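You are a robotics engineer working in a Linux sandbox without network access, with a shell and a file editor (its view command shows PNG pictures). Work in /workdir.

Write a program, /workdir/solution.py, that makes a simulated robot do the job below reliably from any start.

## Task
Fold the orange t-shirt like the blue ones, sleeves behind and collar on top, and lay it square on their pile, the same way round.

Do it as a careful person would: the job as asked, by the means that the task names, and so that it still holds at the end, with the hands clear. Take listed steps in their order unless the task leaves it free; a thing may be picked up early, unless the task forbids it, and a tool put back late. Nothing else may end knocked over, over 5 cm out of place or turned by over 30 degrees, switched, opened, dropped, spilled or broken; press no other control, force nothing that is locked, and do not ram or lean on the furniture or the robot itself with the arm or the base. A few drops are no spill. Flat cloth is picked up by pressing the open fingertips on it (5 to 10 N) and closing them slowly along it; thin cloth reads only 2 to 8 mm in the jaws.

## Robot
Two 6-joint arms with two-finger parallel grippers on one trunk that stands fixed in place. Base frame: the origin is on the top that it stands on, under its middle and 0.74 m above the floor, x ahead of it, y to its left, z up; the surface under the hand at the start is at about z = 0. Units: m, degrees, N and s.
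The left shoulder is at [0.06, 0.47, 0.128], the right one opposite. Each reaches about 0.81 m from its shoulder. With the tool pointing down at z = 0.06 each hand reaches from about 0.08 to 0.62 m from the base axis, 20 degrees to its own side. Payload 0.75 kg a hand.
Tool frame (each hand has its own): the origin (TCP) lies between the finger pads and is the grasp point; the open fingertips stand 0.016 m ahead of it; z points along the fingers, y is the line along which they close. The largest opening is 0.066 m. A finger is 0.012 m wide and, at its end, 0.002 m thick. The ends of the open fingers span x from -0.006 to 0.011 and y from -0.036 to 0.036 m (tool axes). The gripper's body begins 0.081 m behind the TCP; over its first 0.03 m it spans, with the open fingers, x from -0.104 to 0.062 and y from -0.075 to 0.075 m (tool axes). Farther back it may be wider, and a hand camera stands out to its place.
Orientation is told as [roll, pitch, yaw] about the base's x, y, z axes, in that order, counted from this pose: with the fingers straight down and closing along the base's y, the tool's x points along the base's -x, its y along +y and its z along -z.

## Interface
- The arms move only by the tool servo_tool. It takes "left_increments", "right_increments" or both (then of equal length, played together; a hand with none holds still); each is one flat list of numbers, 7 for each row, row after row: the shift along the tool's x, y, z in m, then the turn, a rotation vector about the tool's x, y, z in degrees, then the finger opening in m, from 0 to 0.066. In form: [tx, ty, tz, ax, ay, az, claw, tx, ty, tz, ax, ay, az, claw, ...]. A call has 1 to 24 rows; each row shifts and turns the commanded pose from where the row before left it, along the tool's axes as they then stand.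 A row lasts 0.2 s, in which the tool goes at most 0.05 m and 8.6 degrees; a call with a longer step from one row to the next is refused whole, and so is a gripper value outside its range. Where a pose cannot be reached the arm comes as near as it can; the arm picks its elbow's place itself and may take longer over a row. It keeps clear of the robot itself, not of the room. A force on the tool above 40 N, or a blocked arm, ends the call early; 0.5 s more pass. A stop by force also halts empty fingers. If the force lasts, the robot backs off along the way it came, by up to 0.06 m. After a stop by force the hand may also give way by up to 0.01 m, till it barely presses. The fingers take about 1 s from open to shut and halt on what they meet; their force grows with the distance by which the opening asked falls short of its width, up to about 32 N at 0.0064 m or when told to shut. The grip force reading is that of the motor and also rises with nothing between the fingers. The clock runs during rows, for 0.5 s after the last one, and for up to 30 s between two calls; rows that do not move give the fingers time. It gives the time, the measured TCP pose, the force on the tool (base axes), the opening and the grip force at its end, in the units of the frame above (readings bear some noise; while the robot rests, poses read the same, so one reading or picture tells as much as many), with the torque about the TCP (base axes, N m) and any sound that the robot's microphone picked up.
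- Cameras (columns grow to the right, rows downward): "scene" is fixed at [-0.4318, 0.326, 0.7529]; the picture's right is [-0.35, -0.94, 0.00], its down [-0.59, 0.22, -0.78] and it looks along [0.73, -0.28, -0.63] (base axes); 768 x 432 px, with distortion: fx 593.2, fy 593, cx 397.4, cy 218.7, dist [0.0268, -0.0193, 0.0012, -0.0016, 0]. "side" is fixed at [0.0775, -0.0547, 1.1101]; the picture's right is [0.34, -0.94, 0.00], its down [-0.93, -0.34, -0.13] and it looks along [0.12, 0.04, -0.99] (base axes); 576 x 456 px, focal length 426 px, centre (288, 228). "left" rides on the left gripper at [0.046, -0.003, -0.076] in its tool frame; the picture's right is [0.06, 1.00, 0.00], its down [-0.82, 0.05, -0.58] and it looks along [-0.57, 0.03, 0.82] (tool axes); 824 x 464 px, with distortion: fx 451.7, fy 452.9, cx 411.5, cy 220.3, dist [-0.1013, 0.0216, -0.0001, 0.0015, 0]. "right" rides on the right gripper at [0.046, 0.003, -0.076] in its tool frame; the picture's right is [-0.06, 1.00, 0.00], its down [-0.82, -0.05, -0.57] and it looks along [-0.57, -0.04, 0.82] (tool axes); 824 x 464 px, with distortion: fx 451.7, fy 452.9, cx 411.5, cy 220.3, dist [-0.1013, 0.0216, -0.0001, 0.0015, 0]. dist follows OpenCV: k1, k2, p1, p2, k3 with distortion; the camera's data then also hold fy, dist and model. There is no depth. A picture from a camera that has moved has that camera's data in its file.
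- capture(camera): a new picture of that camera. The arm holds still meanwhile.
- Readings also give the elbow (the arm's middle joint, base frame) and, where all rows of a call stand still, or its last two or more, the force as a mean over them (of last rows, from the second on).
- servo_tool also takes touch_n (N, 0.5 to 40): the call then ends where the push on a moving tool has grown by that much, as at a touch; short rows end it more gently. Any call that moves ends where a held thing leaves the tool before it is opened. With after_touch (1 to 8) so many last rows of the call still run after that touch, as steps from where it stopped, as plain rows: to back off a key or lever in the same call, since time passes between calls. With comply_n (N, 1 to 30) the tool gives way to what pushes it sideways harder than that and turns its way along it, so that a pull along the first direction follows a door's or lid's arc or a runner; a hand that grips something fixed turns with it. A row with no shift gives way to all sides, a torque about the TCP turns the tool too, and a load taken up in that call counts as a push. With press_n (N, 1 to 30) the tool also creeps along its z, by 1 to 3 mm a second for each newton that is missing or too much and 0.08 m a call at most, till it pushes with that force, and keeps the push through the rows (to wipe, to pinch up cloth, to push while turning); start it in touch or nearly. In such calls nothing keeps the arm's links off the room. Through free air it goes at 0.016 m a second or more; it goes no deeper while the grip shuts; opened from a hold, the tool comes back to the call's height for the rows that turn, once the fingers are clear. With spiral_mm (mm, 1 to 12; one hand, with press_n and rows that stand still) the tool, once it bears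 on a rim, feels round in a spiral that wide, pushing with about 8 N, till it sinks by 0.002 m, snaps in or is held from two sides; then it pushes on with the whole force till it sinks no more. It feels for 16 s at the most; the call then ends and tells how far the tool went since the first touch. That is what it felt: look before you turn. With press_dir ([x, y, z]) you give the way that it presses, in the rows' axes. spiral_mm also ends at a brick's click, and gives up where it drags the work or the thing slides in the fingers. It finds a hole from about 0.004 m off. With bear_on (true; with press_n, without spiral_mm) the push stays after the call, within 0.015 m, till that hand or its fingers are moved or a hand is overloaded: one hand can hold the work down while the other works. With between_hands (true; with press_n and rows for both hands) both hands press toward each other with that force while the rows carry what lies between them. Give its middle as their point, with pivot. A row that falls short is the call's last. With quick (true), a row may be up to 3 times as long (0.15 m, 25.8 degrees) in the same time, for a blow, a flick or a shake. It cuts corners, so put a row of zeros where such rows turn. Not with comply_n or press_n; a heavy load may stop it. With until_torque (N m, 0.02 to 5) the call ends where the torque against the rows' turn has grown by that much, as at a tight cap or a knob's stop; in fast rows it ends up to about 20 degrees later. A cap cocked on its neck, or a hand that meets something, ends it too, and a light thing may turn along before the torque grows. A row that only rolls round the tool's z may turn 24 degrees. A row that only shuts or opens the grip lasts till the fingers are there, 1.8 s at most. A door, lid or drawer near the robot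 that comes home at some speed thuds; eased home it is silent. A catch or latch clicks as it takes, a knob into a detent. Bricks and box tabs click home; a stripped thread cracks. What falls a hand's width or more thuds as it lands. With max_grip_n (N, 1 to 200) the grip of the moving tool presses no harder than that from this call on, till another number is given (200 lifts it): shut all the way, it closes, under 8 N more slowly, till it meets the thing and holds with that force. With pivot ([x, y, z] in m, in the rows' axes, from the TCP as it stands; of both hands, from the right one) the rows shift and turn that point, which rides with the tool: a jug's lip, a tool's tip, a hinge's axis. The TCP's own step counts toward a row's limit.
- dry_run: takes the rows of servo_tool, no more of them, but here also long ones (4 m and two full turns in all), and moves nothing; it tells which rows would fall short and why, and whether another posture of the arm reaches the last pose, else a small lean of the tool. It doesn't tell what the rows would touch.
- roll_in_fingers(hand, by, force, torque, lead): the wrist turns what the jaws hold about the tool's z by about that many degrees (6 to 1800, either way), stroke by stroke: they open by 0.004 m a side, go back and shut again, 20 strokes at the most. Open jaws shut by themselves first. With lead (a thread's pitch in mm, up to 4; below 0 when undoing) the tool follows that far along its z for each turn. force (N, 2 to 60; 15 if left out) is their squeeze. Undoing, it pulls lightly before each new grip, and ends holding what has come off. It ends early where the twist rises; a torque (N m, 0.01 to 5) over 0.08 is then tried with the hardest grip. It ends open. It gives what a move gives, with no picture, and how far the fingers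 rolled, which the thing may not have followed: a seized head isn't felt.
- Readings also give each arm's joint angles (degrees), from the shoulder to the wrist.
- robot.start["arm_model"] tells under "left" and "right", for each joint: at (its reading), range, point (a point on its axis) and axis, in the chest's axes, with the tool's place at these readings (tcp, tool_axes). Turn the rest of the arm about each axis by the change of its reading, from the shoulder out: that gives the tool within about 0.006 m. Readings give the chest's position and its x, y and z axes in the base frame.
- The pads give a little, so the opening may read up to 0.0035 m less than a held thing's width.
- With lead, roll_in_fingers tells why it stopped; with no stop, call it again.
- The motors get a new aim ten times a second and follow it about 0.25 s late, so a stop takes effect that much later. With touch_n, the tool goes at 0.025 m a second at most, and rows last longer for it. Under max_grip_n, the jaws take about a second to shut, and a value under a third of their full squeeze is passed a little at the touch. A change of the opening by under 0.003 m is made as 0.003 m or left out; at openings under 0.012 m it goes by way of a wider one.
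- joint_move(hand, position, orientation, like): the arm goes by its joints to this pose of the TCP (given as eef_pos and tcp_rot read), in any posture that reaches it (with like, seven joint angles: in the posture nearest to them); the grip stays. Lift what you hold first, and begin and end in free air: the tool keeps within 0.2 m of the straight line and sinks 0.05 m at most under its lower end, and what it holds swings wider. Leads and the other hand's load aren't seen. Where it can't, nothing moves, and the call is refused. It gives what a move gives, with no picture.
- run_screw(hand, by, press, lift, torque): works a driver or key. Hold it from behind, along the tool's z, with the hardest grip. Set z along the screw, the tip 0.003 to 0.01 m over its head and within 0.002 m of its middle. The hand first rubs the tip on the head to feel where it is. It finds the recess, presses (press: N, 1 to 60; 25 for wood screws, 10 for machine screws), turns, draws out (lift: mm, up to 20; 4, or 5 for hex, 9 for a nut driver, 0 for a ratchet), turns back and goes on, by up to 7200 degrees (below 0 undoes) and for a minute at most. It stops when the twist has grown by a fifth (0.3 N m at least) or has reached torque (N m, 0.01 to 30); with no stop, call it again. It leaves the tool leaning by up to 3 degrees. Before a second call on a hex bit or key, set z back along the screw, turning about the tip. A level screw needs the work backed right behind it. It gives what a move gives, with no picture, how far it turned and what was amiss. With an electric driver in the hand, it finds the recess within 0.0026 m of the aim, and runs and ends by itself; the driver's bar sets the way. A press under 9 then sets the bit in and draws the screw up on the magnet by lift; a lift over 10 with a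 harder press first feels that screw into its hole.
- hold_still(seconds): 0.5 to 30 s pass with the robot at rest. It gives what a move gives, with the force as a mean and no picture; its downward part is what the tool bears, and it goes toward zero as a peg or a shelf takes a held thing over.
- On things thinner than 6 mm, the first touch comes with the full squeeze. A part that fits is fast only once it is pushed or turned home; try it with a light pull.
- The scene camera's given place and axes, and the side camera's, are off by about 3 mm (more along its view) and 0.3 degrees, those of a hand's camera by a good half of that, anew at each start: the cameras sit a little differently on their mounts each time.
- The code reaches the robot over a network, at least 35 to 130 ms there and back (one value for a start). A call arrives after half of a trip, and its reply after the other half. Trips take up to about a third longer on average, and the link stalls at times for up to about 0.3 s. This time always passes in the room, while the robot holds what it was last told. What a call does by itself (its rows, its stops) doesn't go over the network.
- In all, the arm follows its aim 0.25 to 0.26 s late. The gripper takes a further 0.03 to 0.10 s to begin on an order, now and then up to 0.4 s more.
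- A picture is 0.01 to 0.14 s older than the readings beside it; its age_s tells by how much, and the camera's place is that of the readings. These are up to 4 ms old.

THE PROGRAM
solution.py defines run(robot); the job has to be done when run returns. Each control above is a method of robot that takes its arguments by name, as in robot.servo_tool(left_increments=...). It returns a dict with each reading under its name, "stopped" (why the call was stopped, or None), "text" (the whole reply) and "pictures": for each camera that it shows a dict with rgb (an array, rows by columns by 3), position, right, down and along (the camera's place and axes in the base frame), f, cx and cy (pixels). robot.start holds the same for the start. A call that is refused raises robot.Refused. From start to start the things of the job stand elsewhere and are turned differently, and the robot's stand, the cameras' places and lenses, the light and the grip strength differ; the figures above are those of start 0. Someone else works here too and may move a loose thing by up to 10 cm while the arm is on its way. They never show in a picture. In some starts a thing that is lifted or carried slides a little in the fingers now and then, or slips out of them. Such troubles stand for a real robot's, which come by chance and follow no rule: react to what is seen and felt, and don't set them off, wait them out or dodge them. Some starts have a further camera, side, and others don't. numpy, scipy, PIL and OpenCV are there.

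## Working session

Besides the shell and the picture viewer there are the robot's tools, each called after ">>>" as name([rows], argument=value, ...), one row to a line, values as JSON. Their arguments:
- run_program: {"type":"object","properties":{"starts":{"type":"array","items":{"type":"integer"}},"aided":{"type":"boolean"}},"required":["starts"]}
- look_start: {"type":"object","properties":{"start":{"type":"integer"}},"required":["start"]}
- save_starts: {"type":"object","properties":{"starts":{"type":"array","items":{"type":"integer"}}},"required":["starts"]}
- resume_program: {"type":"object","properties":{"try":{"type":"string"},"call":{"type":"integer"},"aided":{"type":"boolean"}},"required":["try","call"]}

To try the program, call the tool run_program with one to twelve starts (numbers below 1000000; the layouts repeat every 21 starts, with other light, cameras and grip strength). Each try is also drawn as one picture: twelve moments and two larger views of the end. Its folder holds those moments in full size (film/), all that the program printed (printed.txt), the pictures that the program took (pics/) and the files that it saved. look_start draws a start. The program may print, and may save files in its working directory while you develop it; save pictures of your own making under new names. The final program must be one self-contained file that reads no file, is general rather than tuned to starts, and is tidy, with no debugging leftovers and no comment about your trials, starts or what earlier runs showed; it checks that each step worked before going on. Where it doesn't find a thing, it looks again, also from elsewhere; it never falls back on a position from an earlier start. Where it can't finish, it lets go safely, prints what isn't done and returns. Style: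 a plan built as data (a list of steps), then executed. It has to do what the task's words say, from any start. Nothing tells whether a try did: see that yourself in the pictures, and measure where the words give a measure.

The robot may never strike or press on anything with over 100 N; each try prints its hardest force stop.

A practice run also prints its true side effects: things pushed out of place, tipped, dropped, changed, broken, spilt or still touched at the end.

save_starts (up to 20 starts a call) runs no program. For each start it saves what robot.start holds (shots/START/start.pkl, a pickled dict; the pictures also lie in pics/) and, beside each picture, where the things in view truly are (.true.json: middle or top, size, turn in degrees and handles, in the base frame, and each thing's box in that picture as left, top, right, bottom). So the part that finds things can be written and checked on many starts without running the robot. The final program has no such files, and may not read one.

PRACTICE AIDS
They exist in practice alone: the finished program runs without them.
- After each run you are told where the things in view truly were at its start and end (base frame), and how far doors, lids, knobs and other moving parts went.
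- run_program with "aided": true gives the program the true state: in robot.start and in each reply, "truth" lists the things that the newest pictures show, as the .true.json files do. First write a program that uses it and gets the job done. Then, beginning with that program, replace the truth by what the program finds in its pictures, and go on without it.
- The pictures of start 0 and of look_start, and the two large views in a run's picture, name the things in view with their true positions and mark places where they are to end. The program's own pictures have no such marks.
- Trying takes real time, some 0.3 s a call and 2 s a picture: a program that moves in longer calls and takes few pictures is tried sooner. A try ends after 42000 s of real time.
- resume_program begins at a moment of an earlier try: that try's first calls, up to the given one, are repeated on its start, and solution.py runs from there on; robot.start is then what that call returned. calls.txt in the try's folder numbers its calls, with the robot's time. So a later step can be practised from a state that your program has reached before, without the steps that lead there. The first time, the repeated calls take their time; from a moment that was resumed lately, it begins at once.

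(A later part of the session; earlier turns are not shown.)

View /workdir/view/a.png

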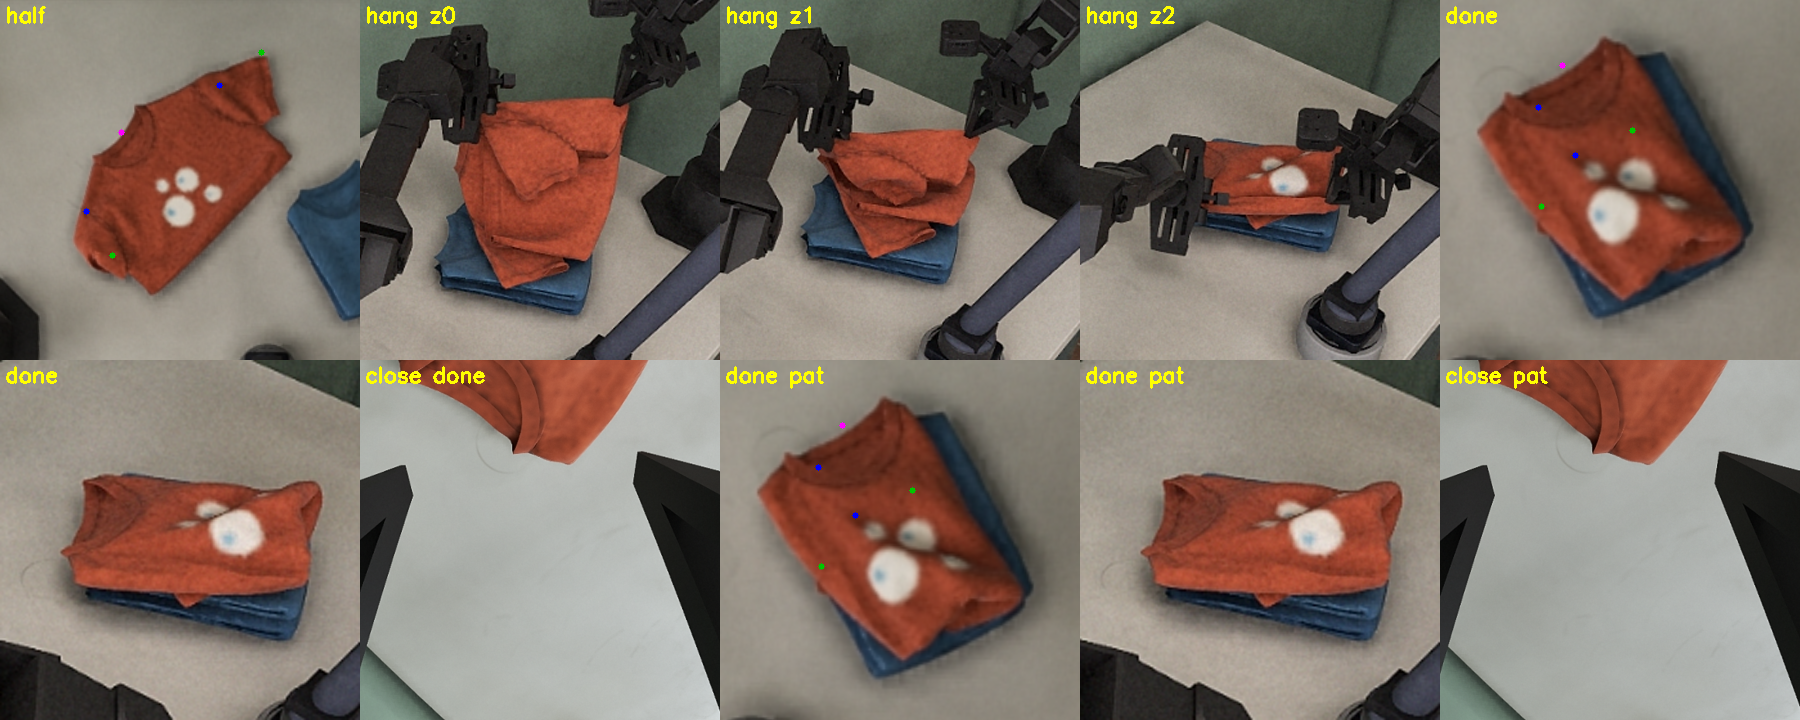

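```bash
cd /workdir; ls; ls dev runs | head -100; cat dev/e29.py
```

```text
__pycache__
dev
pics
runs
shots
solution.py
start0
view
dev:
e10.py
e11.py
e14.py
e15.py
e16.py
e18.py
e20.py
e22.py
e23.py
e24.py
e29.py
e8.py
e9.py
fake.py
film.py
lib0.py
lib1.py
lib2.py
lib3.py
lib4.py
lib5.py
lib6.py
logwrap.py
mont.py
piles.py
sheet.py
strip.py
util.py
zoom.py

runs:
003_start0
004_start0
004_start5
004_start9
005_start0
005_start11
005_start12
005_start13
005_start14
005_start15
005_start16
005_start18
005_start19
005_start2
005_start4
005_start8
007_start0
007_start1
007_start10
007_start12
007_start15
007_start17
007_start2
007_start5
007_start6
007_start7
007_start8
007_start9
008_start0
009_start0
010_start7
011_start7
012_start7
013_start7
014_start7
015_start7
016_start7
017_start7
018_start7
019_start7
020_start7
021_start7
022_start7
023_start7
024_start7
025_start7
026_start7
027_start7
028_start7
029_start7
def camera_over(h,p,z,yaw=0):
    """pose whose hand camera looks straight down on p"""
    t=35; R=Rot.from_euler('ZY',[yaw+180,-t],degrees=True).as_matrix()@R0
    q=np.r_[p,z]-R@[.046,0,-.076]; return np.r_[q,angles(h,q,R),.066]
def close(b,P,tag):
    p=P(-.0,0); h='right'; az=azim(h,p); q=np.r_[p-.0*np.array([np.cos(az),np.sin(az)]),.26]
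    b.move({h:[V(np.r_[q[:2]+.09*np.array([np.cos(az),np.sin(az)]),q[2]],0,0,.066)]}); b.cap(h); b.r.mark('close '+tag); park(b,[h])
def half(robot,b,m):
    F,q=hem_frame(m,(1,0)); low=.172; e=span(q,a=low); G=Frame((.228,.088),45)
    pinch(b,{'left':(F(low,e[1]-.018),F.v,.034,0),'right':(F(low,e[0]+.018),F.v,.034,0)})
    H=Hold(b,F,.02)
    H.go([H.at(H.F,.12),H.at(shift(G,.255),.26)],wait=1)
    H.go([H.at(shift(G,.25),.215),H.at(shift(G,.06),.06,G.v,(-15,-20)),H.at(shift(G,.005),.016,G.v,(-25,-40))],speed=.035)
    letgo(b,SH,.02); park(b); return look(b,'half')
def side(robot,b,m,path,W=.095):
    F,q=hem_frame(m,45); L=np.mean([span(q,b=x)[1] for x in(-.055,.055)]); a0,a1=.022,L-.052; log('L',L)
    pinch(b,{'left':(F(a1,W),F.u,.04,-12),'right':(F(a0,W),F.u,.04,22)})
    H=Hold(b,F,.018); P=Frame(robot.pile['centre'],robot.pile['yaw']+90); T=shift(P,(a0+a1)/2-L/2); top=.042; edge=W+.15-.018
    def at(far,near,z,roll=(0,0),a=0): return H.at(Frame(T(a,(far+near)/2),T.ang+np.degrees(np.arcsin((far-near)/(a1-a0)))),top+z,T.u,roll)
    H.go([H.at(shift(H.F,0,-.06),.2),at(.14,.14,edge+.09)],wait=1); H.trim()
    for k,ways in enumerate(path(at,edge)): H.go(ways,speed=.025); snap(b,'z%d'%k)
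    letgo(b,SH,.025); park(b); look(b,'done'); close(b,P,'done'); return P
def pat(b,P):
    h='right'; p=P(-.085,-.06); g=np.r_[p,.15,b.attitude(h,p,P.u),0]
    b.move({h:[g]}); b.move({h:[np.r_[p,.066,g[3:]]]},speed=.02,wait=1); b.show('pat',[h]); b.move({h:[g]}); park(b,[h]); look(b,'done pat'); close(b,P,'pat')
PATHS=[lambda at,e:[[at(.06,.06,e+.03),at(-.03,-.03,e-.005),at(-.065,-.075,e-.04)],[at(-.065,-.075,e-.08),at(-.03,-.03,e-.12)],[at(.06,.06,.06,(-35,-5)),at(.092,.092,.022,(-45,-10))]],
       lambda at,e:[[at(.06,.06,e+.03),at(-.02,-.04,e-.005,a=-.015),at(-.06,-.12,e-.06,a=-.015)],[at(-.055,-.1,e-.09,a=-.015),at(-.02,-.02,e-.11,a=-.01)],[at(.06,.06,.07,(-35,-5)),at(.092,.092,.022,(-45,-10))]],
       lambda at,e:[[at(.06,.06,e+.03),at(-.02,-.02,e-.005),at(-.045,-.06,e-.05)],[at(-.045,-.06,e-.13),at(-.01,-.01,.06,(-15,0))],[at(.05,.05,.035,(-35,-5)),at(.092,.092,.022,(-45,-10))]]]
def run(robot):
    robot=Logged(robot); robot.pile={'centre':[.232,-.139,.03],'yaw':-62.}; b=Bot(robot); b.cmd={h:PARK[h].copy() for h in SH}
    m=look(b,'begin')
    if robot.start['time']<150: m=half(robot,b,m)
    P=side(robot,b,m,PATHS[(RUN+1)%3]); pat(b,P)
```

```bash
cd /workdir; cat dev/logwrap.py dev/lib2.py dev/lib4.py dev/lib5.py
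```

```text
import pickle as _pickle, time as _time, os as _os
_LOG=open('log.txt','w'); _T0=_time.time()
START_NO=int(_os.getcwd().split('start')[-1].split('_')[0]) if 'start' in _os.getcwd() else 0
def log(*a): print(*a,file=_LOG,flush=True)
class Logged:
    """development only: records each call and reply"""
    STD=('time:','left_','right_','chest','left joints','right joints','stops so far')
    def __init__(s,r): s._r=r; s.start=r.start; s.Refused=r.Refused; s._n=0; s._f=open('log.pkl','wb'); s.truth=None; s.t=0; s._w('start',{},r.start)
    def _w(s,name,kw,rep):
        d={k:v for k,v in rep.items() if k!='pictures'}
        if rep.get('pictures'):
            import cv2
            d['pictures']={c:{k:(v if k!='rgb' else cv2.imencode('.png',v)[1]) for k,v in p.items()} for c,p in rep['pictures'].items()}
        for o in rep.get('truth') or []:
            if 'orange' in o['name']: s.truth=o
            if 'blue' in o['name'] and o['centre'][2]>.02: s.pile=o
        s.t=rep.get('time',s.t)
        _pickle.dump((s._n,name,kw,d),s._f); s._f.flush()
    def mark(s,tag,**kw):
        _pickle.dump((s._n,'mark',tag,dict(kw,truth_now=s.truth)),s._f); s._f.flush()
        o=s.truth
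        log('#%d t=%.1f real=%.0f'%(s._n,s.t,_time.time()-_T0),tag,('hem %s slv %s neck %s open %s'%(o['own_corners'][:2],o['own_corners'][2:],o['neck'],o['lies_open'])) if o else '')
    def __getattr__(s,name):
        f=getattr(s._r,name)
        def g(**kw):
            try: rep=f(**kw)
            except s.Refused as e:
                log('  #%d %s REFUSED %s'%(s._n+1,name,e)); raise
            s._n+=1; s._w(name,kw,rep)
            ex=[l for l in rep['text'].split('\n') if not l.startswith(s.STD)]
            if ex and name!='capture': log('  !! #%d %s: %s'%(s._n,name,' | '.join(ex)))
            return rep
        return g
import numpy as np, cv2
from scipy.spatial.transform import Rotation as Rot
from scipy import ndimage as ndi
np.set_printoptions(precision=3,suppress=True,linewidth=200)
cv2.setNumThreads(1)
R0=np.diag([-1.,1,-1])
SH={'left':np.array([.06,.47,.128]),'right':np.array([.06,-.47,.128])}
UP,FORE,HAND=np.hypot(.3,.0596),.3,.2
def rpy2R(r): return Rot.from_euler('xyz',r,degrees=True).as_matrix()@R0
def azim(h,v): v=np.asarray(v); return np.arctan2(v[...,1]-SH[h][1],v[...,0]-SH[h][0])
def axes(h,v):
    v=np.asarray(v,float)
    return (Rot.from_rotvec(azim(h,v)[...,None]*[0,0,1.])*Rot.from_euler('YXZ',v[...,3:6]*[-1,1,1],degrees=True)).as_matrix()@R0
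def angles(h,p,R):
    a=(Rot.from_euler('z',-azim(h,p))*Rot.from_matrix(R@R0)).as_euler('YXZ',degrees=True)
    return np.array([-a[0],a[1],a[2]])
def least_tilt(h,P,reach=.59):
    P=np.atleast_2d(P); t=np.radians(np.arange(-20,121,.5))
    r=np.hypot(*(P[:,:2]-SH[h][:2]).T)[:,None]-HAND*np.sin(t); z=P[:,2:3]-SH[h][2]+HAND*np.cos(t)
    d=np.hypot(r,z); fore=np.arctan2(z,r)-np.arccos(np.clip((FORE**2+d*d-UP**2)/(2*FORE*d),-1,1))
    bad=np.maximum((d-reach)*500,np.degrees(fore-t)+90-120)
    return np.degrees(t[np.argmin(np.maximum(bad,0)+t*1e-3,1)])
def V(p,t=0,s=0,o=0,l=0): return np.array([*p,t,l,s,o],float)
def unit(v): v=np.asarray(v,float); return v/(np.linalg.norm(v)+1e-12)
def project(pic,P):
    d=np.asarray(P,float)-pic['position']
    z=d@pic['along']; z=np.where(z>1e-3,z,np.nan); x=d@pic['right']/z; y=d@pic['down']/z
    if 'dist' in pic:
        k1,k2,p1,p2,k3=pic['dist']; r=x*x+y*y; g=np.where(r<2,1+k1*r+k2*r*r+k3*r**3,np.nan)
        x,y=x*g+2*p1*x*y+p2*(r+2*x*x),y*g+p1*(r+2*y*y)+2*p2*x*y
    return np.stack([x*pic['f']+pic['cx'],y*pic.get('fy',pic['f'])+pic['cy']],-1)
RES=.002; XM,YM=.66,.6; NX,NY=380,560
GX,GY=np.meshgrid(XM-RES*np.arange(NX),YM-RES*np.arange(NY),indexing='ij')
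def cell(p): p=np.asarray(p); return np.stack([(YM-p[...,1])/RES,(XM-p[...,0])/RES],-1)
def place(c): c=np.asarray(c,float); return np.stack([XM-c[...,1]*RES,YM-c[...,0]*RES],-1)
def rectify(pic,z=0):
    uv=np.nan_to_num(project(pic,np.stack([GX,GY,GX*0+z],-1)),nan=-9).astype(np.float32)
    return cv2.remap(pic['rgb'],uv[...,0],uv[...,1],cv2.INTER_LINEAR)
def orange(rgb):
    f=rgb.astype(np.float32); m=((f[...,0]-f[...,1])/(f.sum(-1)+30)>.17)
    lab,n=ndi.label(m)
    return ndi.binary_fill_holes(lab==1+np.argmax(ndi.sum(m,lab,range(1,n+1)))) if n else m
def outline(m): return place(max(cv2.findContours(m.astype(np.uint8),cv2.RETR_EXTERNAL,cv2.CHAIN_APPROX_NONE)[0],key=len)[:,0])
def inward(m,p,d=.018,r=.035):
    w=m&(np.hypot(GX-p[0],GY-p[1])<r)
    if not w.any(): return np.array(p[:2]),np.array([1.,0])
    u=unit([GX[w].mean()-p[0],GY[w].mean()-p[1]]); return np.array(p[:2])+u*d,u
PARK={'left':V([.25,.62,.3],20,0,.066),'right':V([.27,-.55,.3],20,0,.066)}
class Bot:
    def __init__(s,robot):
        s.r=robot; s.last=robot.start; s.cmd={h:s.pose(h) for h in SH}
    def pose(s,h):
        p=np.array(s.last[h+'_eef_pos'])
        return np.r_[p,angles(h,p,rpy2R(s.last[h+'_tcp_rot'])),min(.066,s.last[h+'_opening'])]
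    def show(s,tag='',hands=SH):
        L=s.last
        for h in hands:
            v=s.pose(h)
            log('    %s t=%.1f'%(tag,L['time']),h,v[:3],np.round(v[3:6]),'err mm',np.round((v-s.cmd[h])[:3]*1000,1),'F',L[h+'_wrist_force'],'op',L[h+'_opening'],L[h+'_gripper_force'])
    def play(s,tracks,**kw):
        n=max(len(t) for t in tracks.values()); T={h:np.array([s.cmd[h]]+list(t)+[t[-1]]*(n-len(t))) for h,t in tracks.items()}; rows={}
        for h,t in T.items():
            R=Rot.from_matrix(axes(h,t))
            rows[h]=np.c_[R[:-1].inv().apply(np.diff(t[:,:3],axis=0)),(R[:-1].inv()*R[1:]).as_rotvec(degrees=True),np.clip(t[1:,6],0,.066)]
            s.cmd[h]=t[-1]
        parts=np.ceil(np.max([np.maximum(np.linalg.norm(r[:,:3],axis=1)/.0499,np.linalg.norm(r[:,3:6],axis=1)/8.59) for r in rows.values()],0)).clip(1).astype(int)
        for h,r in rows.items():
            rows[h]=np.array([np.r_[Rot.from_rotvec(-w[3:6]*j/k,degrees=True).apply(w[:3]/k),w[3:6]/k,w[6]] for w,k in zip(r,parts) for j in range(k)])
        for k in range(0,parts.sum(),24):
            s.last=s.r.servo_tool(**{h+'_increments':rows[h][k:k+24].ravel().tolist() for h in rows},**kw)
            if s.last['stopped'] or 'out of reach' in s.last['text']:
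                for h in rows: s.cmd[h]=np.r_[s.pose(h)[:6],s.cmd[h][6]]
                return False
        return True
    def track(s,ways,speed=.048,turn=8.3):
        P={h:np.array([s.cmd[h]]+[np.array(w,float) for w in ws]) for h,ws in ways.items()}
        m=max(len(p) for p in P.values())-1; u=np.linspace(0,m,m*30+1)
        D={h:np.stack([np.interp(u,np.arange(len(p)),p[:,i]) for i in range(7)],1) for h,p in P.items()}
        cost=np.zeros(len(u)-1)
        for h,d in D.items():
            d[1:,3]=np.maximum(d[:,3],least_tilt(h,d))[1:]
            R=Rot.from_matrix(axes(h,d))
            cost=np.max([cost,np.linalg.norm(np.diff(d[:,:3],axis=0),axis=1)/speed,np.degrees((R[:-1].inv()*R[1:]).magnitude())/turn,np.abs(np.diff(d[:,6]))/.022],0)
        c=np.r_[0,np.cumsum(cost+1e-9)]
        if c[-1]>2: w=np.ones(int(np.ceil(c[-1]+1.0))); w[0]=w[-1]=.5
        else: w=np.ones(max(1,int(np.ceil(c[-1]))))
        at=np.cumsum(w)/w.sum()*c[-1]
        return {h:np.stack([np.interp(at,c,d[:,i]) for i in range(7)],1) for h,d in D.items()}
    def move(s,ways,speed=.048,turn=8.3,wait=0,**kw):
        t=s.track(ways,speed,turn)
        return s.play({h:list(v)+[v[-1]]*wait for h,v in t.items()},**kw)
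    def cap(s,c): return s.r.capture(camera=c)['pictures'][c]
    def attitude(s,h,p,along=None):
        """tilt, lean, spin with level fingertips whose gap runs along `along`"""
        need=max(0,least_tilt(h,np.array([p[0],p[1],.035]),.585)[0]); az=azim(h,p)
        d=0 if along is None else (np.arctan2(along[1],along[0])-az+np.pi/2)%np.pi-np.pi/2
        if need>0:
            lim=np.arccos(min(1,np.sin(np.radians(need))/np.sin(np.radians(50))))*.8; d=np.clip(d,-lim,lim)
        t=np.arcsin(min(.82,np.sin(np.radians(need))/max(np.cos(d),1e-3)))
        return angles(h,p,Rot.from_euler('ZY',[az+d,-t]).as_matrix()@R0)
    def pinch(s,goals,w=.04,force=11,look=True):
        near={}
        for h,(p,along) in goals.items():
            g=np.r_[p[:2],0,s.attitude(h,p,along),w]; g[:3]+=-axes(h,g)[:,2]*.016+[0,0,.012]; near[h]=g
        s.move({h:[np.r_[g[:2],max(.13,min(.2,s.cmd[h][2])),g[3:]],g+[0,0,.05,0,0,0,0]] for h,g in near.items()})
        for h in near:
            if look: s.cap(h)
            near[h][:2]-=.7*(s.pose(h)-s.cmd[h])[:2]
        s.move({h:[g-[0,0,.008,0,0,0,0]] for h,g in near.items()},speed=.02)
        for k in range(5):
            s.show('press',near); step={}
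            for h in near:
                F=s.last[h+'_wrist_force'][2]; r=np.hypot(*(s.cmd[h]-np.r_[SH[h],0,0,0,0])[:2])
                if F<force-2.5: step[h]=[s.cmd[h]-[0,0,np.clip((force-F)*r*r/280+.001,.003,.014),0,0,0,0]]
            if not step: break
            s.play(step)
        s.play({h:[np.r_[s.cmd[h][:6],0]] for h in near}); s.show('shut',near)
        s.move({h:[s.cmd[h]+[0,0,.06,0,0,0,0]] for h in near},speed=.03); s.show('lifted',near)
        return all(s.last[h+'_opening']>.0005 for h in near)
    def release(s,hands,w=.035):
        s.play({h:[np.r_[s.cmd[h][:6],w]] for h in hands})
        s.move({h:[s.cmd[h]+np.r_[-axes(h,s.cmd[h])[:,2]*.05+[0,0,.04],0,0,0,0],s.cmd[h]+np.r_[-axes(h,s.cmd[h])[:,2]*.08+[0,0,.12],0,0,0,0],PARK[h]] for h in hands})
def look(b,tag):
    pic=b.cap('side'); b.cap('scene'); b.r.mark(tag); b.mask=orange(rectify(pic,.004)); return b.mask
class Frame:
    def __init__(s,o,u):
        s.o=np.array(o[:2],float); s.u=unit(u) if np.ndim(u) else np.array([np.cos(np.radians(u)),np.sin(np.radians(u))]); s.v=np.array([-s.u[1],s.u[0]]); s.ang=np.degrees(np.arctan2(s.u[1],s.u[0]))
    def __call__(s,a,b): return s.o+a*s.u+b*s.v
    def inv(s,P): P=np.asarray(P)-s.o; return np.stack([P@s.u,P@s.v],-1)
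def pts(m): return np.c_[GX[m],GY[m]]
def fit(m,u=(1.,0)):
    P=pts(m); F=Frame(P.mean(0),u)
    for k in range(3):
        q=F.inv(P); e=q[:,0].max(); A=np.arange(e-.2,e-.06,.01)
        E=np.array([[q[abs(q[:,0]-a)<.003,1].min(),q[abs(q[:,0]-a)<.003,1].max()] for a in A])
        c=np.polyfit(A,E.mean(1),1); F=Frame(F(0,c[1]),F.u+c[0]*F.v)
    q=F.inv(P); mid=abs(q[:,1])<.08; F=Frame(F(q[mid,0].min(),0),F.u)
    log('fit',F.o,F.u,'width %.3f len %.3f'%(np.median(E[:,1]-E[:,0]),np.ptp(q[mid,0])))
    return F,F.inv(P)
def span(q,a=None,b=None):
    r=q[abs(q[:,0]-a)<.003,1] if b is None else q[abs(q[:,1]-b)<.003,0]
    return np.array([r.min(),r.max()]) if len(r) else np.array([np.nan,np.nan])
def wrap(a): return (a+180)%360-180
def park(b,hands=SH): b.move({h:[PARK[h]] for h in hands})
def tip(h,v): return v[:3]+axes(h,v)@[.0025,0,.016]
def offset(pic,mask,p,z):
    n,k=45,22; d=np.arange(-n,n+1)*.001; X,Y=np.meshgrid(p[0]+d,p[1]+d,indexing='ij')
    uv=np.nan_to_num(project(pic,np.stack([X,Y,X*0+z],-1)),nan=-9).astype(np.float32)
    f=cv2.remap(pic['rgb'],uv[...,0],uv[...,1],cv2.INTER_LINEAR).astype(np.float32); t=f.sum(-1)
    on=(f[...,0]-f[...,1])/(t+30)>.17; off=~on&(t>170); s=(on*1.-off).astype(np.float32)*np.exp(-((X-p[0])**2+(Y-p[1])**2)/.04**2).astype(np.float32)
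    d=np.arange(-n-k,n+k+1)*.001; X,Y=np.meshgrid(p[0]+d,p[1]+d,indexing='ij'); c=cell(np.stack([X,Y],-1)).astype(np.float32)
    ref=cv2.remap(mask.astype(np.float32),c[...,0],c[...,1],cv2.INTER_LINEAR)*2-1
    sc=cv2.matchTemplate(ref,s,cv2.TM_CCORR); d=np.arange(-k,k+1.); sc-=.5*(d[:,None]**2+d[None]**2)
    i=np.unravel_index(np.argmax(sc),sc.shape); e=-(np.array(i)-k)*.001
    log('    offset',e*1000,'agree %.2f'%(sc.max()/(np.abs(s).sum()+1))); return e
def pinch(s,goals,force=10,z=0.):
    """goals: hand -> (point, ridge direction or None, opening, least tilt)"""
    near={}; aim={}
    for h,(p,ridge,w,t) in goals.items():
        g=np.r_[p[:2],0,s.attitude(h,p,ridge),w]
        if ridge is None: g[3]=max(g[3],t)
        elif t:
            y=np.degrees(np.arctan2(ridge[1],ridge[0])); R=axes(h,g); now=np.degrees(np.arcsin(R[:2,2]@ridge))
            if t<0 or now<t: g[3:6]=angles(h,p,Rot.from_euler('ZY',[y,-t],degrees=True).as_matrix()@R0)
        g[:3]+=np.r_[p[:2],z+.03]-tip(h,g); near[h]=g; aim[h]=np.array(p[:2])
    s.move({h:[np.r_[g[:2],max(.1,min(.18,s.cmd[h][2])),g[3:]],g] for h,g in near.items()})
    for h in near: aim[h]=aim[h]+offset(s.cap(h),s.mask,aim[h],z+.004)
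    for k in range(3):
        e={h:aim[h]-tip(h,s.pose(h))[:2] for h in near}; log('    aim',{h:v*1000 for h,v in e.items()})
        if max(np.linalg.norm(v) for v in e.values())<.0025: break
        s.play({h:[s.cmd[h]+np.r_[e[h],-.005,0,0,0,0]] for h in near})
    s.move({h:[s.cmd[h]-[0,0,tip(h,s.pose(h))[2]-z+.003,0,0,0,0]] for h in near},speed=.015)
    for k in range(5):
        step={}
        for h in near:
            F=s.last[h+'_wrist_force'][2]; r=np.hypot(*(s.cmd[h][:2]-SH[h][:2]))
            if F<force-2.5: step[h]=[s.cmd[h]-[0,0,np.clip((force-F)*r*r/280+.001,.003,.012),0,0,0,0]]
        if not step: break
        s.play(step)
    log('    landed',{h:(aim[h]-tip(h,s.pose(h))[:2])*1000 for h in near},k)
    for h in near: s.cap(h)
    s.play({h:[np.r_[s.cmd[h][:6],0]] for h in near},max_grip_n=30); s.show('shut',near)
    s.floor={h:s.pose(h)[2] for h in near}
    s.play({h:[np.r_[s.cmd[h][:2],s.floor[h]+.02,s.cmd[h][3:]]] for h in near}); s.show('lifted',near)
    return all(s.last[h+'_opening']>.0005 for h in near)
def letgo(b,hands,w=.025):
    b.play({h:[np.r_[b.cmd[h][:6],w]] for h in hands})
    b.move({h:[b.cmd[h]+np.r_[-axes(h,b.cmd[h])[:,2]*.04+[0,0,.06],0,0,0,0]] for h in hands},speed=.03)
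class Pair:
    def __init__(s,b):
        s.b=b; d=(b.pose('left')-b.pose('right'))[:2]; s.D=np.linalg.norm(d); s.ang=np.degrees(np.arctan2(d[1],d[0]))-90; s.extra=0
        s.yaw={h:b.cmd[h][5]+np.degrees(azim(h,b.cmd[h]))-s.ang for h in SH}
        s.F=Frame((b.pose('left')+b.pose('right'))[:2]/2,s.ang)
    def at(s,F,a,z,tilt=(0,0)):
        out={}
        for h,sg,t in zip(SH,(1,-1),tilt):
            p=F(a,sg*(s.D+s.extra)/2); out[h]=V([*p,z],t,wrap(s.yaw[h]+F.ang-np.degrees(azim(h,p))))
        return out
    def go(s,ways,**kw): return s.b.move({h:[w[h] for w in ways] for h in SH},**kw)
    def gap(s): return np.linalg.norm((s.b.pose('left')-s.b.pose('right'))[:3])
def turned(h,g,p,z,rot=None):
    R=axes(h,g) if rot is None else Rot.from_rotvec(rot,degrees=True).as_matrix()@axes(h,g)
    q=np.r_[p,z]; v=np.r_[q,angles(h,q,R),g[6]]; v[5]=g[5]+wrap(v[5]-g[5]); v[:3]+=q-tip(h,v); return v
def flip(b,F,sg,jobs):
    """jobs: hand -> (a, b, end b, apex height, end height, end roll, ridge, opening)"""
    ok=pinch(b,{h:(F(j[0],sg*j[1]),j[6],j[7],0) for h,j in jobs.items()}); ways={}
    for h,(a,b0,b1,top,end,roll,_,_) in jobs.items():
        g=b.cmd[h]; p=tip(h,g)[:2]; d=sg*(b1-b0)*F.v; ax=np.r_[F.u,0]*sg
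        ways[h]=[turned(h,g,p+d*t,z,ax*roll*r) for t,z,r in ((.35,top*.85+.01,0),(.55,top+.005,.3),(.8,(top+end)/2+.005,.7),(1,end,1))]
    b.move(ways,speed=.025); b.show('flipped',jobs); b.cap('scene'); b.r.mark('hang flip'); letgo(b,list(jobs),.02); park(b,list(jobs))
def sleeve_point(m,F,sg):
    q=F.inv(pts(m)); s=q[(q[:,0]<.2)]; e=(s[:,1]*sg).max(); s=s[s[:,1]*sg>e-.04]; return s[:,0].mean(),(s[:,1]*sg).mean()
def hem_point(m,F,sg,inset=.017):
    q=F.inv(pts(m)); e=span(q,b=sg*.11)[1]; return e-.02,(span(q,a=e-.025)*sg).max()-inset
def sides(b,m,W=.09,loss=.035):
    F,q=fit(m)
    def hem(m,sg): a,bb=hem_point(m,F,sg); log('hem',a,bb); return (a,bb,.058,.055,.018,35,F.u,.028)
    def slv(m,sg): a,bb=sleeve_point(m,F,sg); log('sleeve',a,bb); return (a,bb,2*W-bb+loss,bb-W-.01,.02,0,None,.034)
    flip(b,F,-1,{'left':hem(m,-1),'right':slv(m,-1)}); m=look(b,'right side')
    flip(b,F,1,{'left':hem(m,1)}); m=look(b,'left hem')
    flip(b,F,1,{'left':slv(m,1)}); m=look(b,'strip')
    q=F.inv(pts(m)); log('strip',np.array([span(q,a=a) for a in np.arange(.04,.4,.04)]).T)
    return F,m
def half(b,F,m,Lf=.222):
    q=F.inv(pts(m)); e=np.mean([span(q,b=x)[1] for x in(-.05,0,.05)]); c=span(q,a=e-.025).mean(); S=.063
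    pinch(b,{'left':(F(span(q,b=c+S)[1]-.022,c+S),None,.034,20),'right':(F(span(q,b=c-S)[1]-.022,c-S),None,.034,35)})
    P=Pair(b); P.extra=.012; a0=e-.022; a1=2*Lf-a0+.02; R=a0-Lf; c=span(q,a=.06).mean(); G=Frame(F(0,c),F.u)
    P.go([P.at(G,a0-.45*R,.55*R+.03,(20,35)),P.at(G,Lf-.02,R+.01,(20,35)),P.at(G,a1+.04,.085,(15,40)),P.at(G,a1,.042,(10,45))],speed=.03); b.show('folded')
    letgo(b,SH); park(b); m=look(b,'package'); return m
def carry(b,F,m):
    q=F.inv(pts(m)); c=np.mean([span(q,a=a).mean() for a in(.06,.1,.15)]); F=Frame(F(span(q,b=c+.055)[0]/2+span(q,b=c-.055)[0]/2,c),F.u); q=F.inv(pts(m)); L=span(q,b=0)[1]; S=.066; a=.04
    log('package',L,np.array([span(q,a=a) for a in np.arange(.03,.22,.03)]).T)
    pinch(b,{'left':(F(a,S),None,.044,10),'right':(F(a,-S),None,.044,45)},force=12)
    P=Pair(b); P.extra=.012; h=L-a
    T=b.r.pile; T=Frame(T['centre'],T['yaw']+90)
    P.go([P.at(P.F,.07,.11,(15,40)),P.at(P.F,.14,h+.10,(25,35))],speed=.03,wait=1); b.show('hang'); b.cap('scene'); b.r.mark('hang package')
    t=(45,10); P.go([P.at(T,-.108,h+.10,t)],speed=.03,wait=2); b.cap('scene'); b.r.mark('hang over')
    P.go([P.at(T,-.108,h+.042+.005,t),P.at(T,-.108+h*.7,.042+h*.3+.03,t),P.at(T,-.115+h,.042+.032,t)],speed=.025); b.show('end'); b.cap('scene'); b.r.mark('hang end')
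    letgo(b,SH); park(b); return look(b,'done')
class Hold:
    """both hands on one line of the cloth; poses are given for the fingertips"""
    def __init__(s,b,F,extra=.015):
        s.b=b; s.extra=extra; T={h:tip(h,b.pose(h))[:2] for h in SH}; s.F=Frame((T['left']+T['right'])/2,F.u)
        s.rel={h:s.F.inv(T[h]) for h in SH}; s.R={h:axes(h,b.cmd[h]) for h in SH}; s.spin={h:b.cmd[h][5] for h in SH}; s.fix={h:np.zeros(3) for h in SH}
        s.D=np.linalg.norm(T['left']-T['right'])
    def spot(s,G,h): return G(*(s.rel[h]*(1+s.extra/s.D)))
    def at(s,G,z,axis=None,roll=(0,0)):
        out={}
        for h,r in zip(SH,roll):
            R=Rot.from_euler('z',G.ang-s.F.ang,degrees=True).as_matrix()@s.R[h]
            if r: R=Rot.from_rotvec(np.r_[axis,0]*r,degrees=True).as_matrix()@R
            q=np.r_[s.spot(G,h),z]+s.fix[h]; v=np.r_[q,angles(h,q,R),0]; v[5]=s.spin[h]+wrap(v[5]-s.spin[h])
            for k in range(4):
                v[:3]+=q-tip(h,v); v[3]=max(v[3],least_tilt(h,v[:3],.597)[0])
            d=v[:3]-axes(h,v)[:,2]*HAND-SH[h]; over=np.linalg.norm(d)-.6
            if over>0: v[:2]-=unit(d[:2])*over; log('    short',h,round(over,3))
            out[h]=v
        return out
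    def go(s,ways,**kw): return s.b.move({h:[w[h] for w in ways] for h in SH},**kw)
    def trim(s):
        for h in SH: s.fix[h]=tip(h,s.b.cmd[h])-tip(h,s.b.pose(h))
        log('    trim',s.fix)
def shift(F,a=0,b=0): return Frame(F(a,b),F.u)
def snap(b,tag): b.show(tag); b.cap('scene'); b.r.mark('hang '+tag)
def hem_frame(m,u):
    """origin in the middle of the straight end that lies against u"""
    P=pts(m); F=Frame(P.mean(0),u)
    for k in range(3):
        q=F.inv(P); B=np.arange(-.09,.091,.01); c=np.polyfit(B,[span(q,b=x)[0] for x in B],1); F=Frame(F(c[1],0),F.u-c[0]*F.v)
        q=F.inv(P); F=shift(F,0,np.median([span(q,a=a).mean() for a in np.arange(.02,.06,.01)]))
    q=F.inv(P); log('frame',F.o,F.ang,'width',np.array([span(q,a=a) for a in np.arange(.03,.25,.04)]).T,'len',np.array([span(q,b=x)[1] for x in(-.09,-.055,0,.055,.09)]))
    return F,q
def halve(b,m,u,G,low=.195):
    F,q=hem_frame(m,u); e=span(q,a=low)
    pinch(b,{'left':(F(low,e[1]-.018),F.v,.034,0),'right':(F(low,e[0]+.018),F.v,.034,0)})
    H=Hold(b,F,.02)
    H.go([H.at(H.F,.12),H.at(shift(G,.215),.25)],wait=1); snap(b,'half')
    H.go([H.at(shift(G,.21),.195),H.at(shift(G,.07),.06,G.v,(-20,-20)),H.at(shift(G,.016),.016,G.v,(-40,-40))],speed=.035); snap(b,'half laid')
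    letgo(b,SH,.02); park(b); return look(b,'half')
def zlay(b,H,T,W,tipl,top=.042,turn=-.06,end=.075,tag=''):
    """T: frame of the held line's middle on the pile's middle line"""
    s=W+tipl-.018; edge=W+.15-.018; b0=-.036+(s-edge)
    H.go([H.at(shift(T,0,b0),top+s+.03)],wait=2); H.trim(); snap(b,'over'+tag)
    H.go([H.at(shift(T,0,b0-.005),top+s),H.at(shift(T,0,-.048),top+edge)],speed=.025); snap(b,'edge'+tag)
    H.go([H.at(shift(T,0,turn),top+edge-.05)],speed=.02); snap(b,'turn'+tag)
    H.go([H.at(shift(T,0,turn+.03),top+edge-.1),H.at(shift(T,0,end-.03),top+.06,T.u,(-35,-5)),H.at(shift(T,0,end),top+.022,T.u,(-50,-10))],speed=.025); snap(b,'laid'+tag)
    letgo(b,SH,.02); park(b); return look(b,'done'+tag)
def strip_frame(m,u):
    P=pts(m); F=Frame(P.mean(0),u)
    for k in range(2):
        q=F.inv(P); lo,hi=q[:,0].min(),q[:,0].max(); A=np.linspace(lo+.035,hi-.04,15); E=np.array([span(q,a=a) for a in A])
        c=np.polyfit(A,E.mean(1),1); F=Frame(F(0,c[1]),F.u+c[0]*F.v)
    q=F.inv(P); F=shift(F,np.median([span(q,b=x)[0] for x in(-.05,-.025,0,.025,.05)])); q=F.inv(P); L=q[:,0].max()
    log('strip',F.o,F.ang,'L %.3f'%L,E.T); return F,q,L
```

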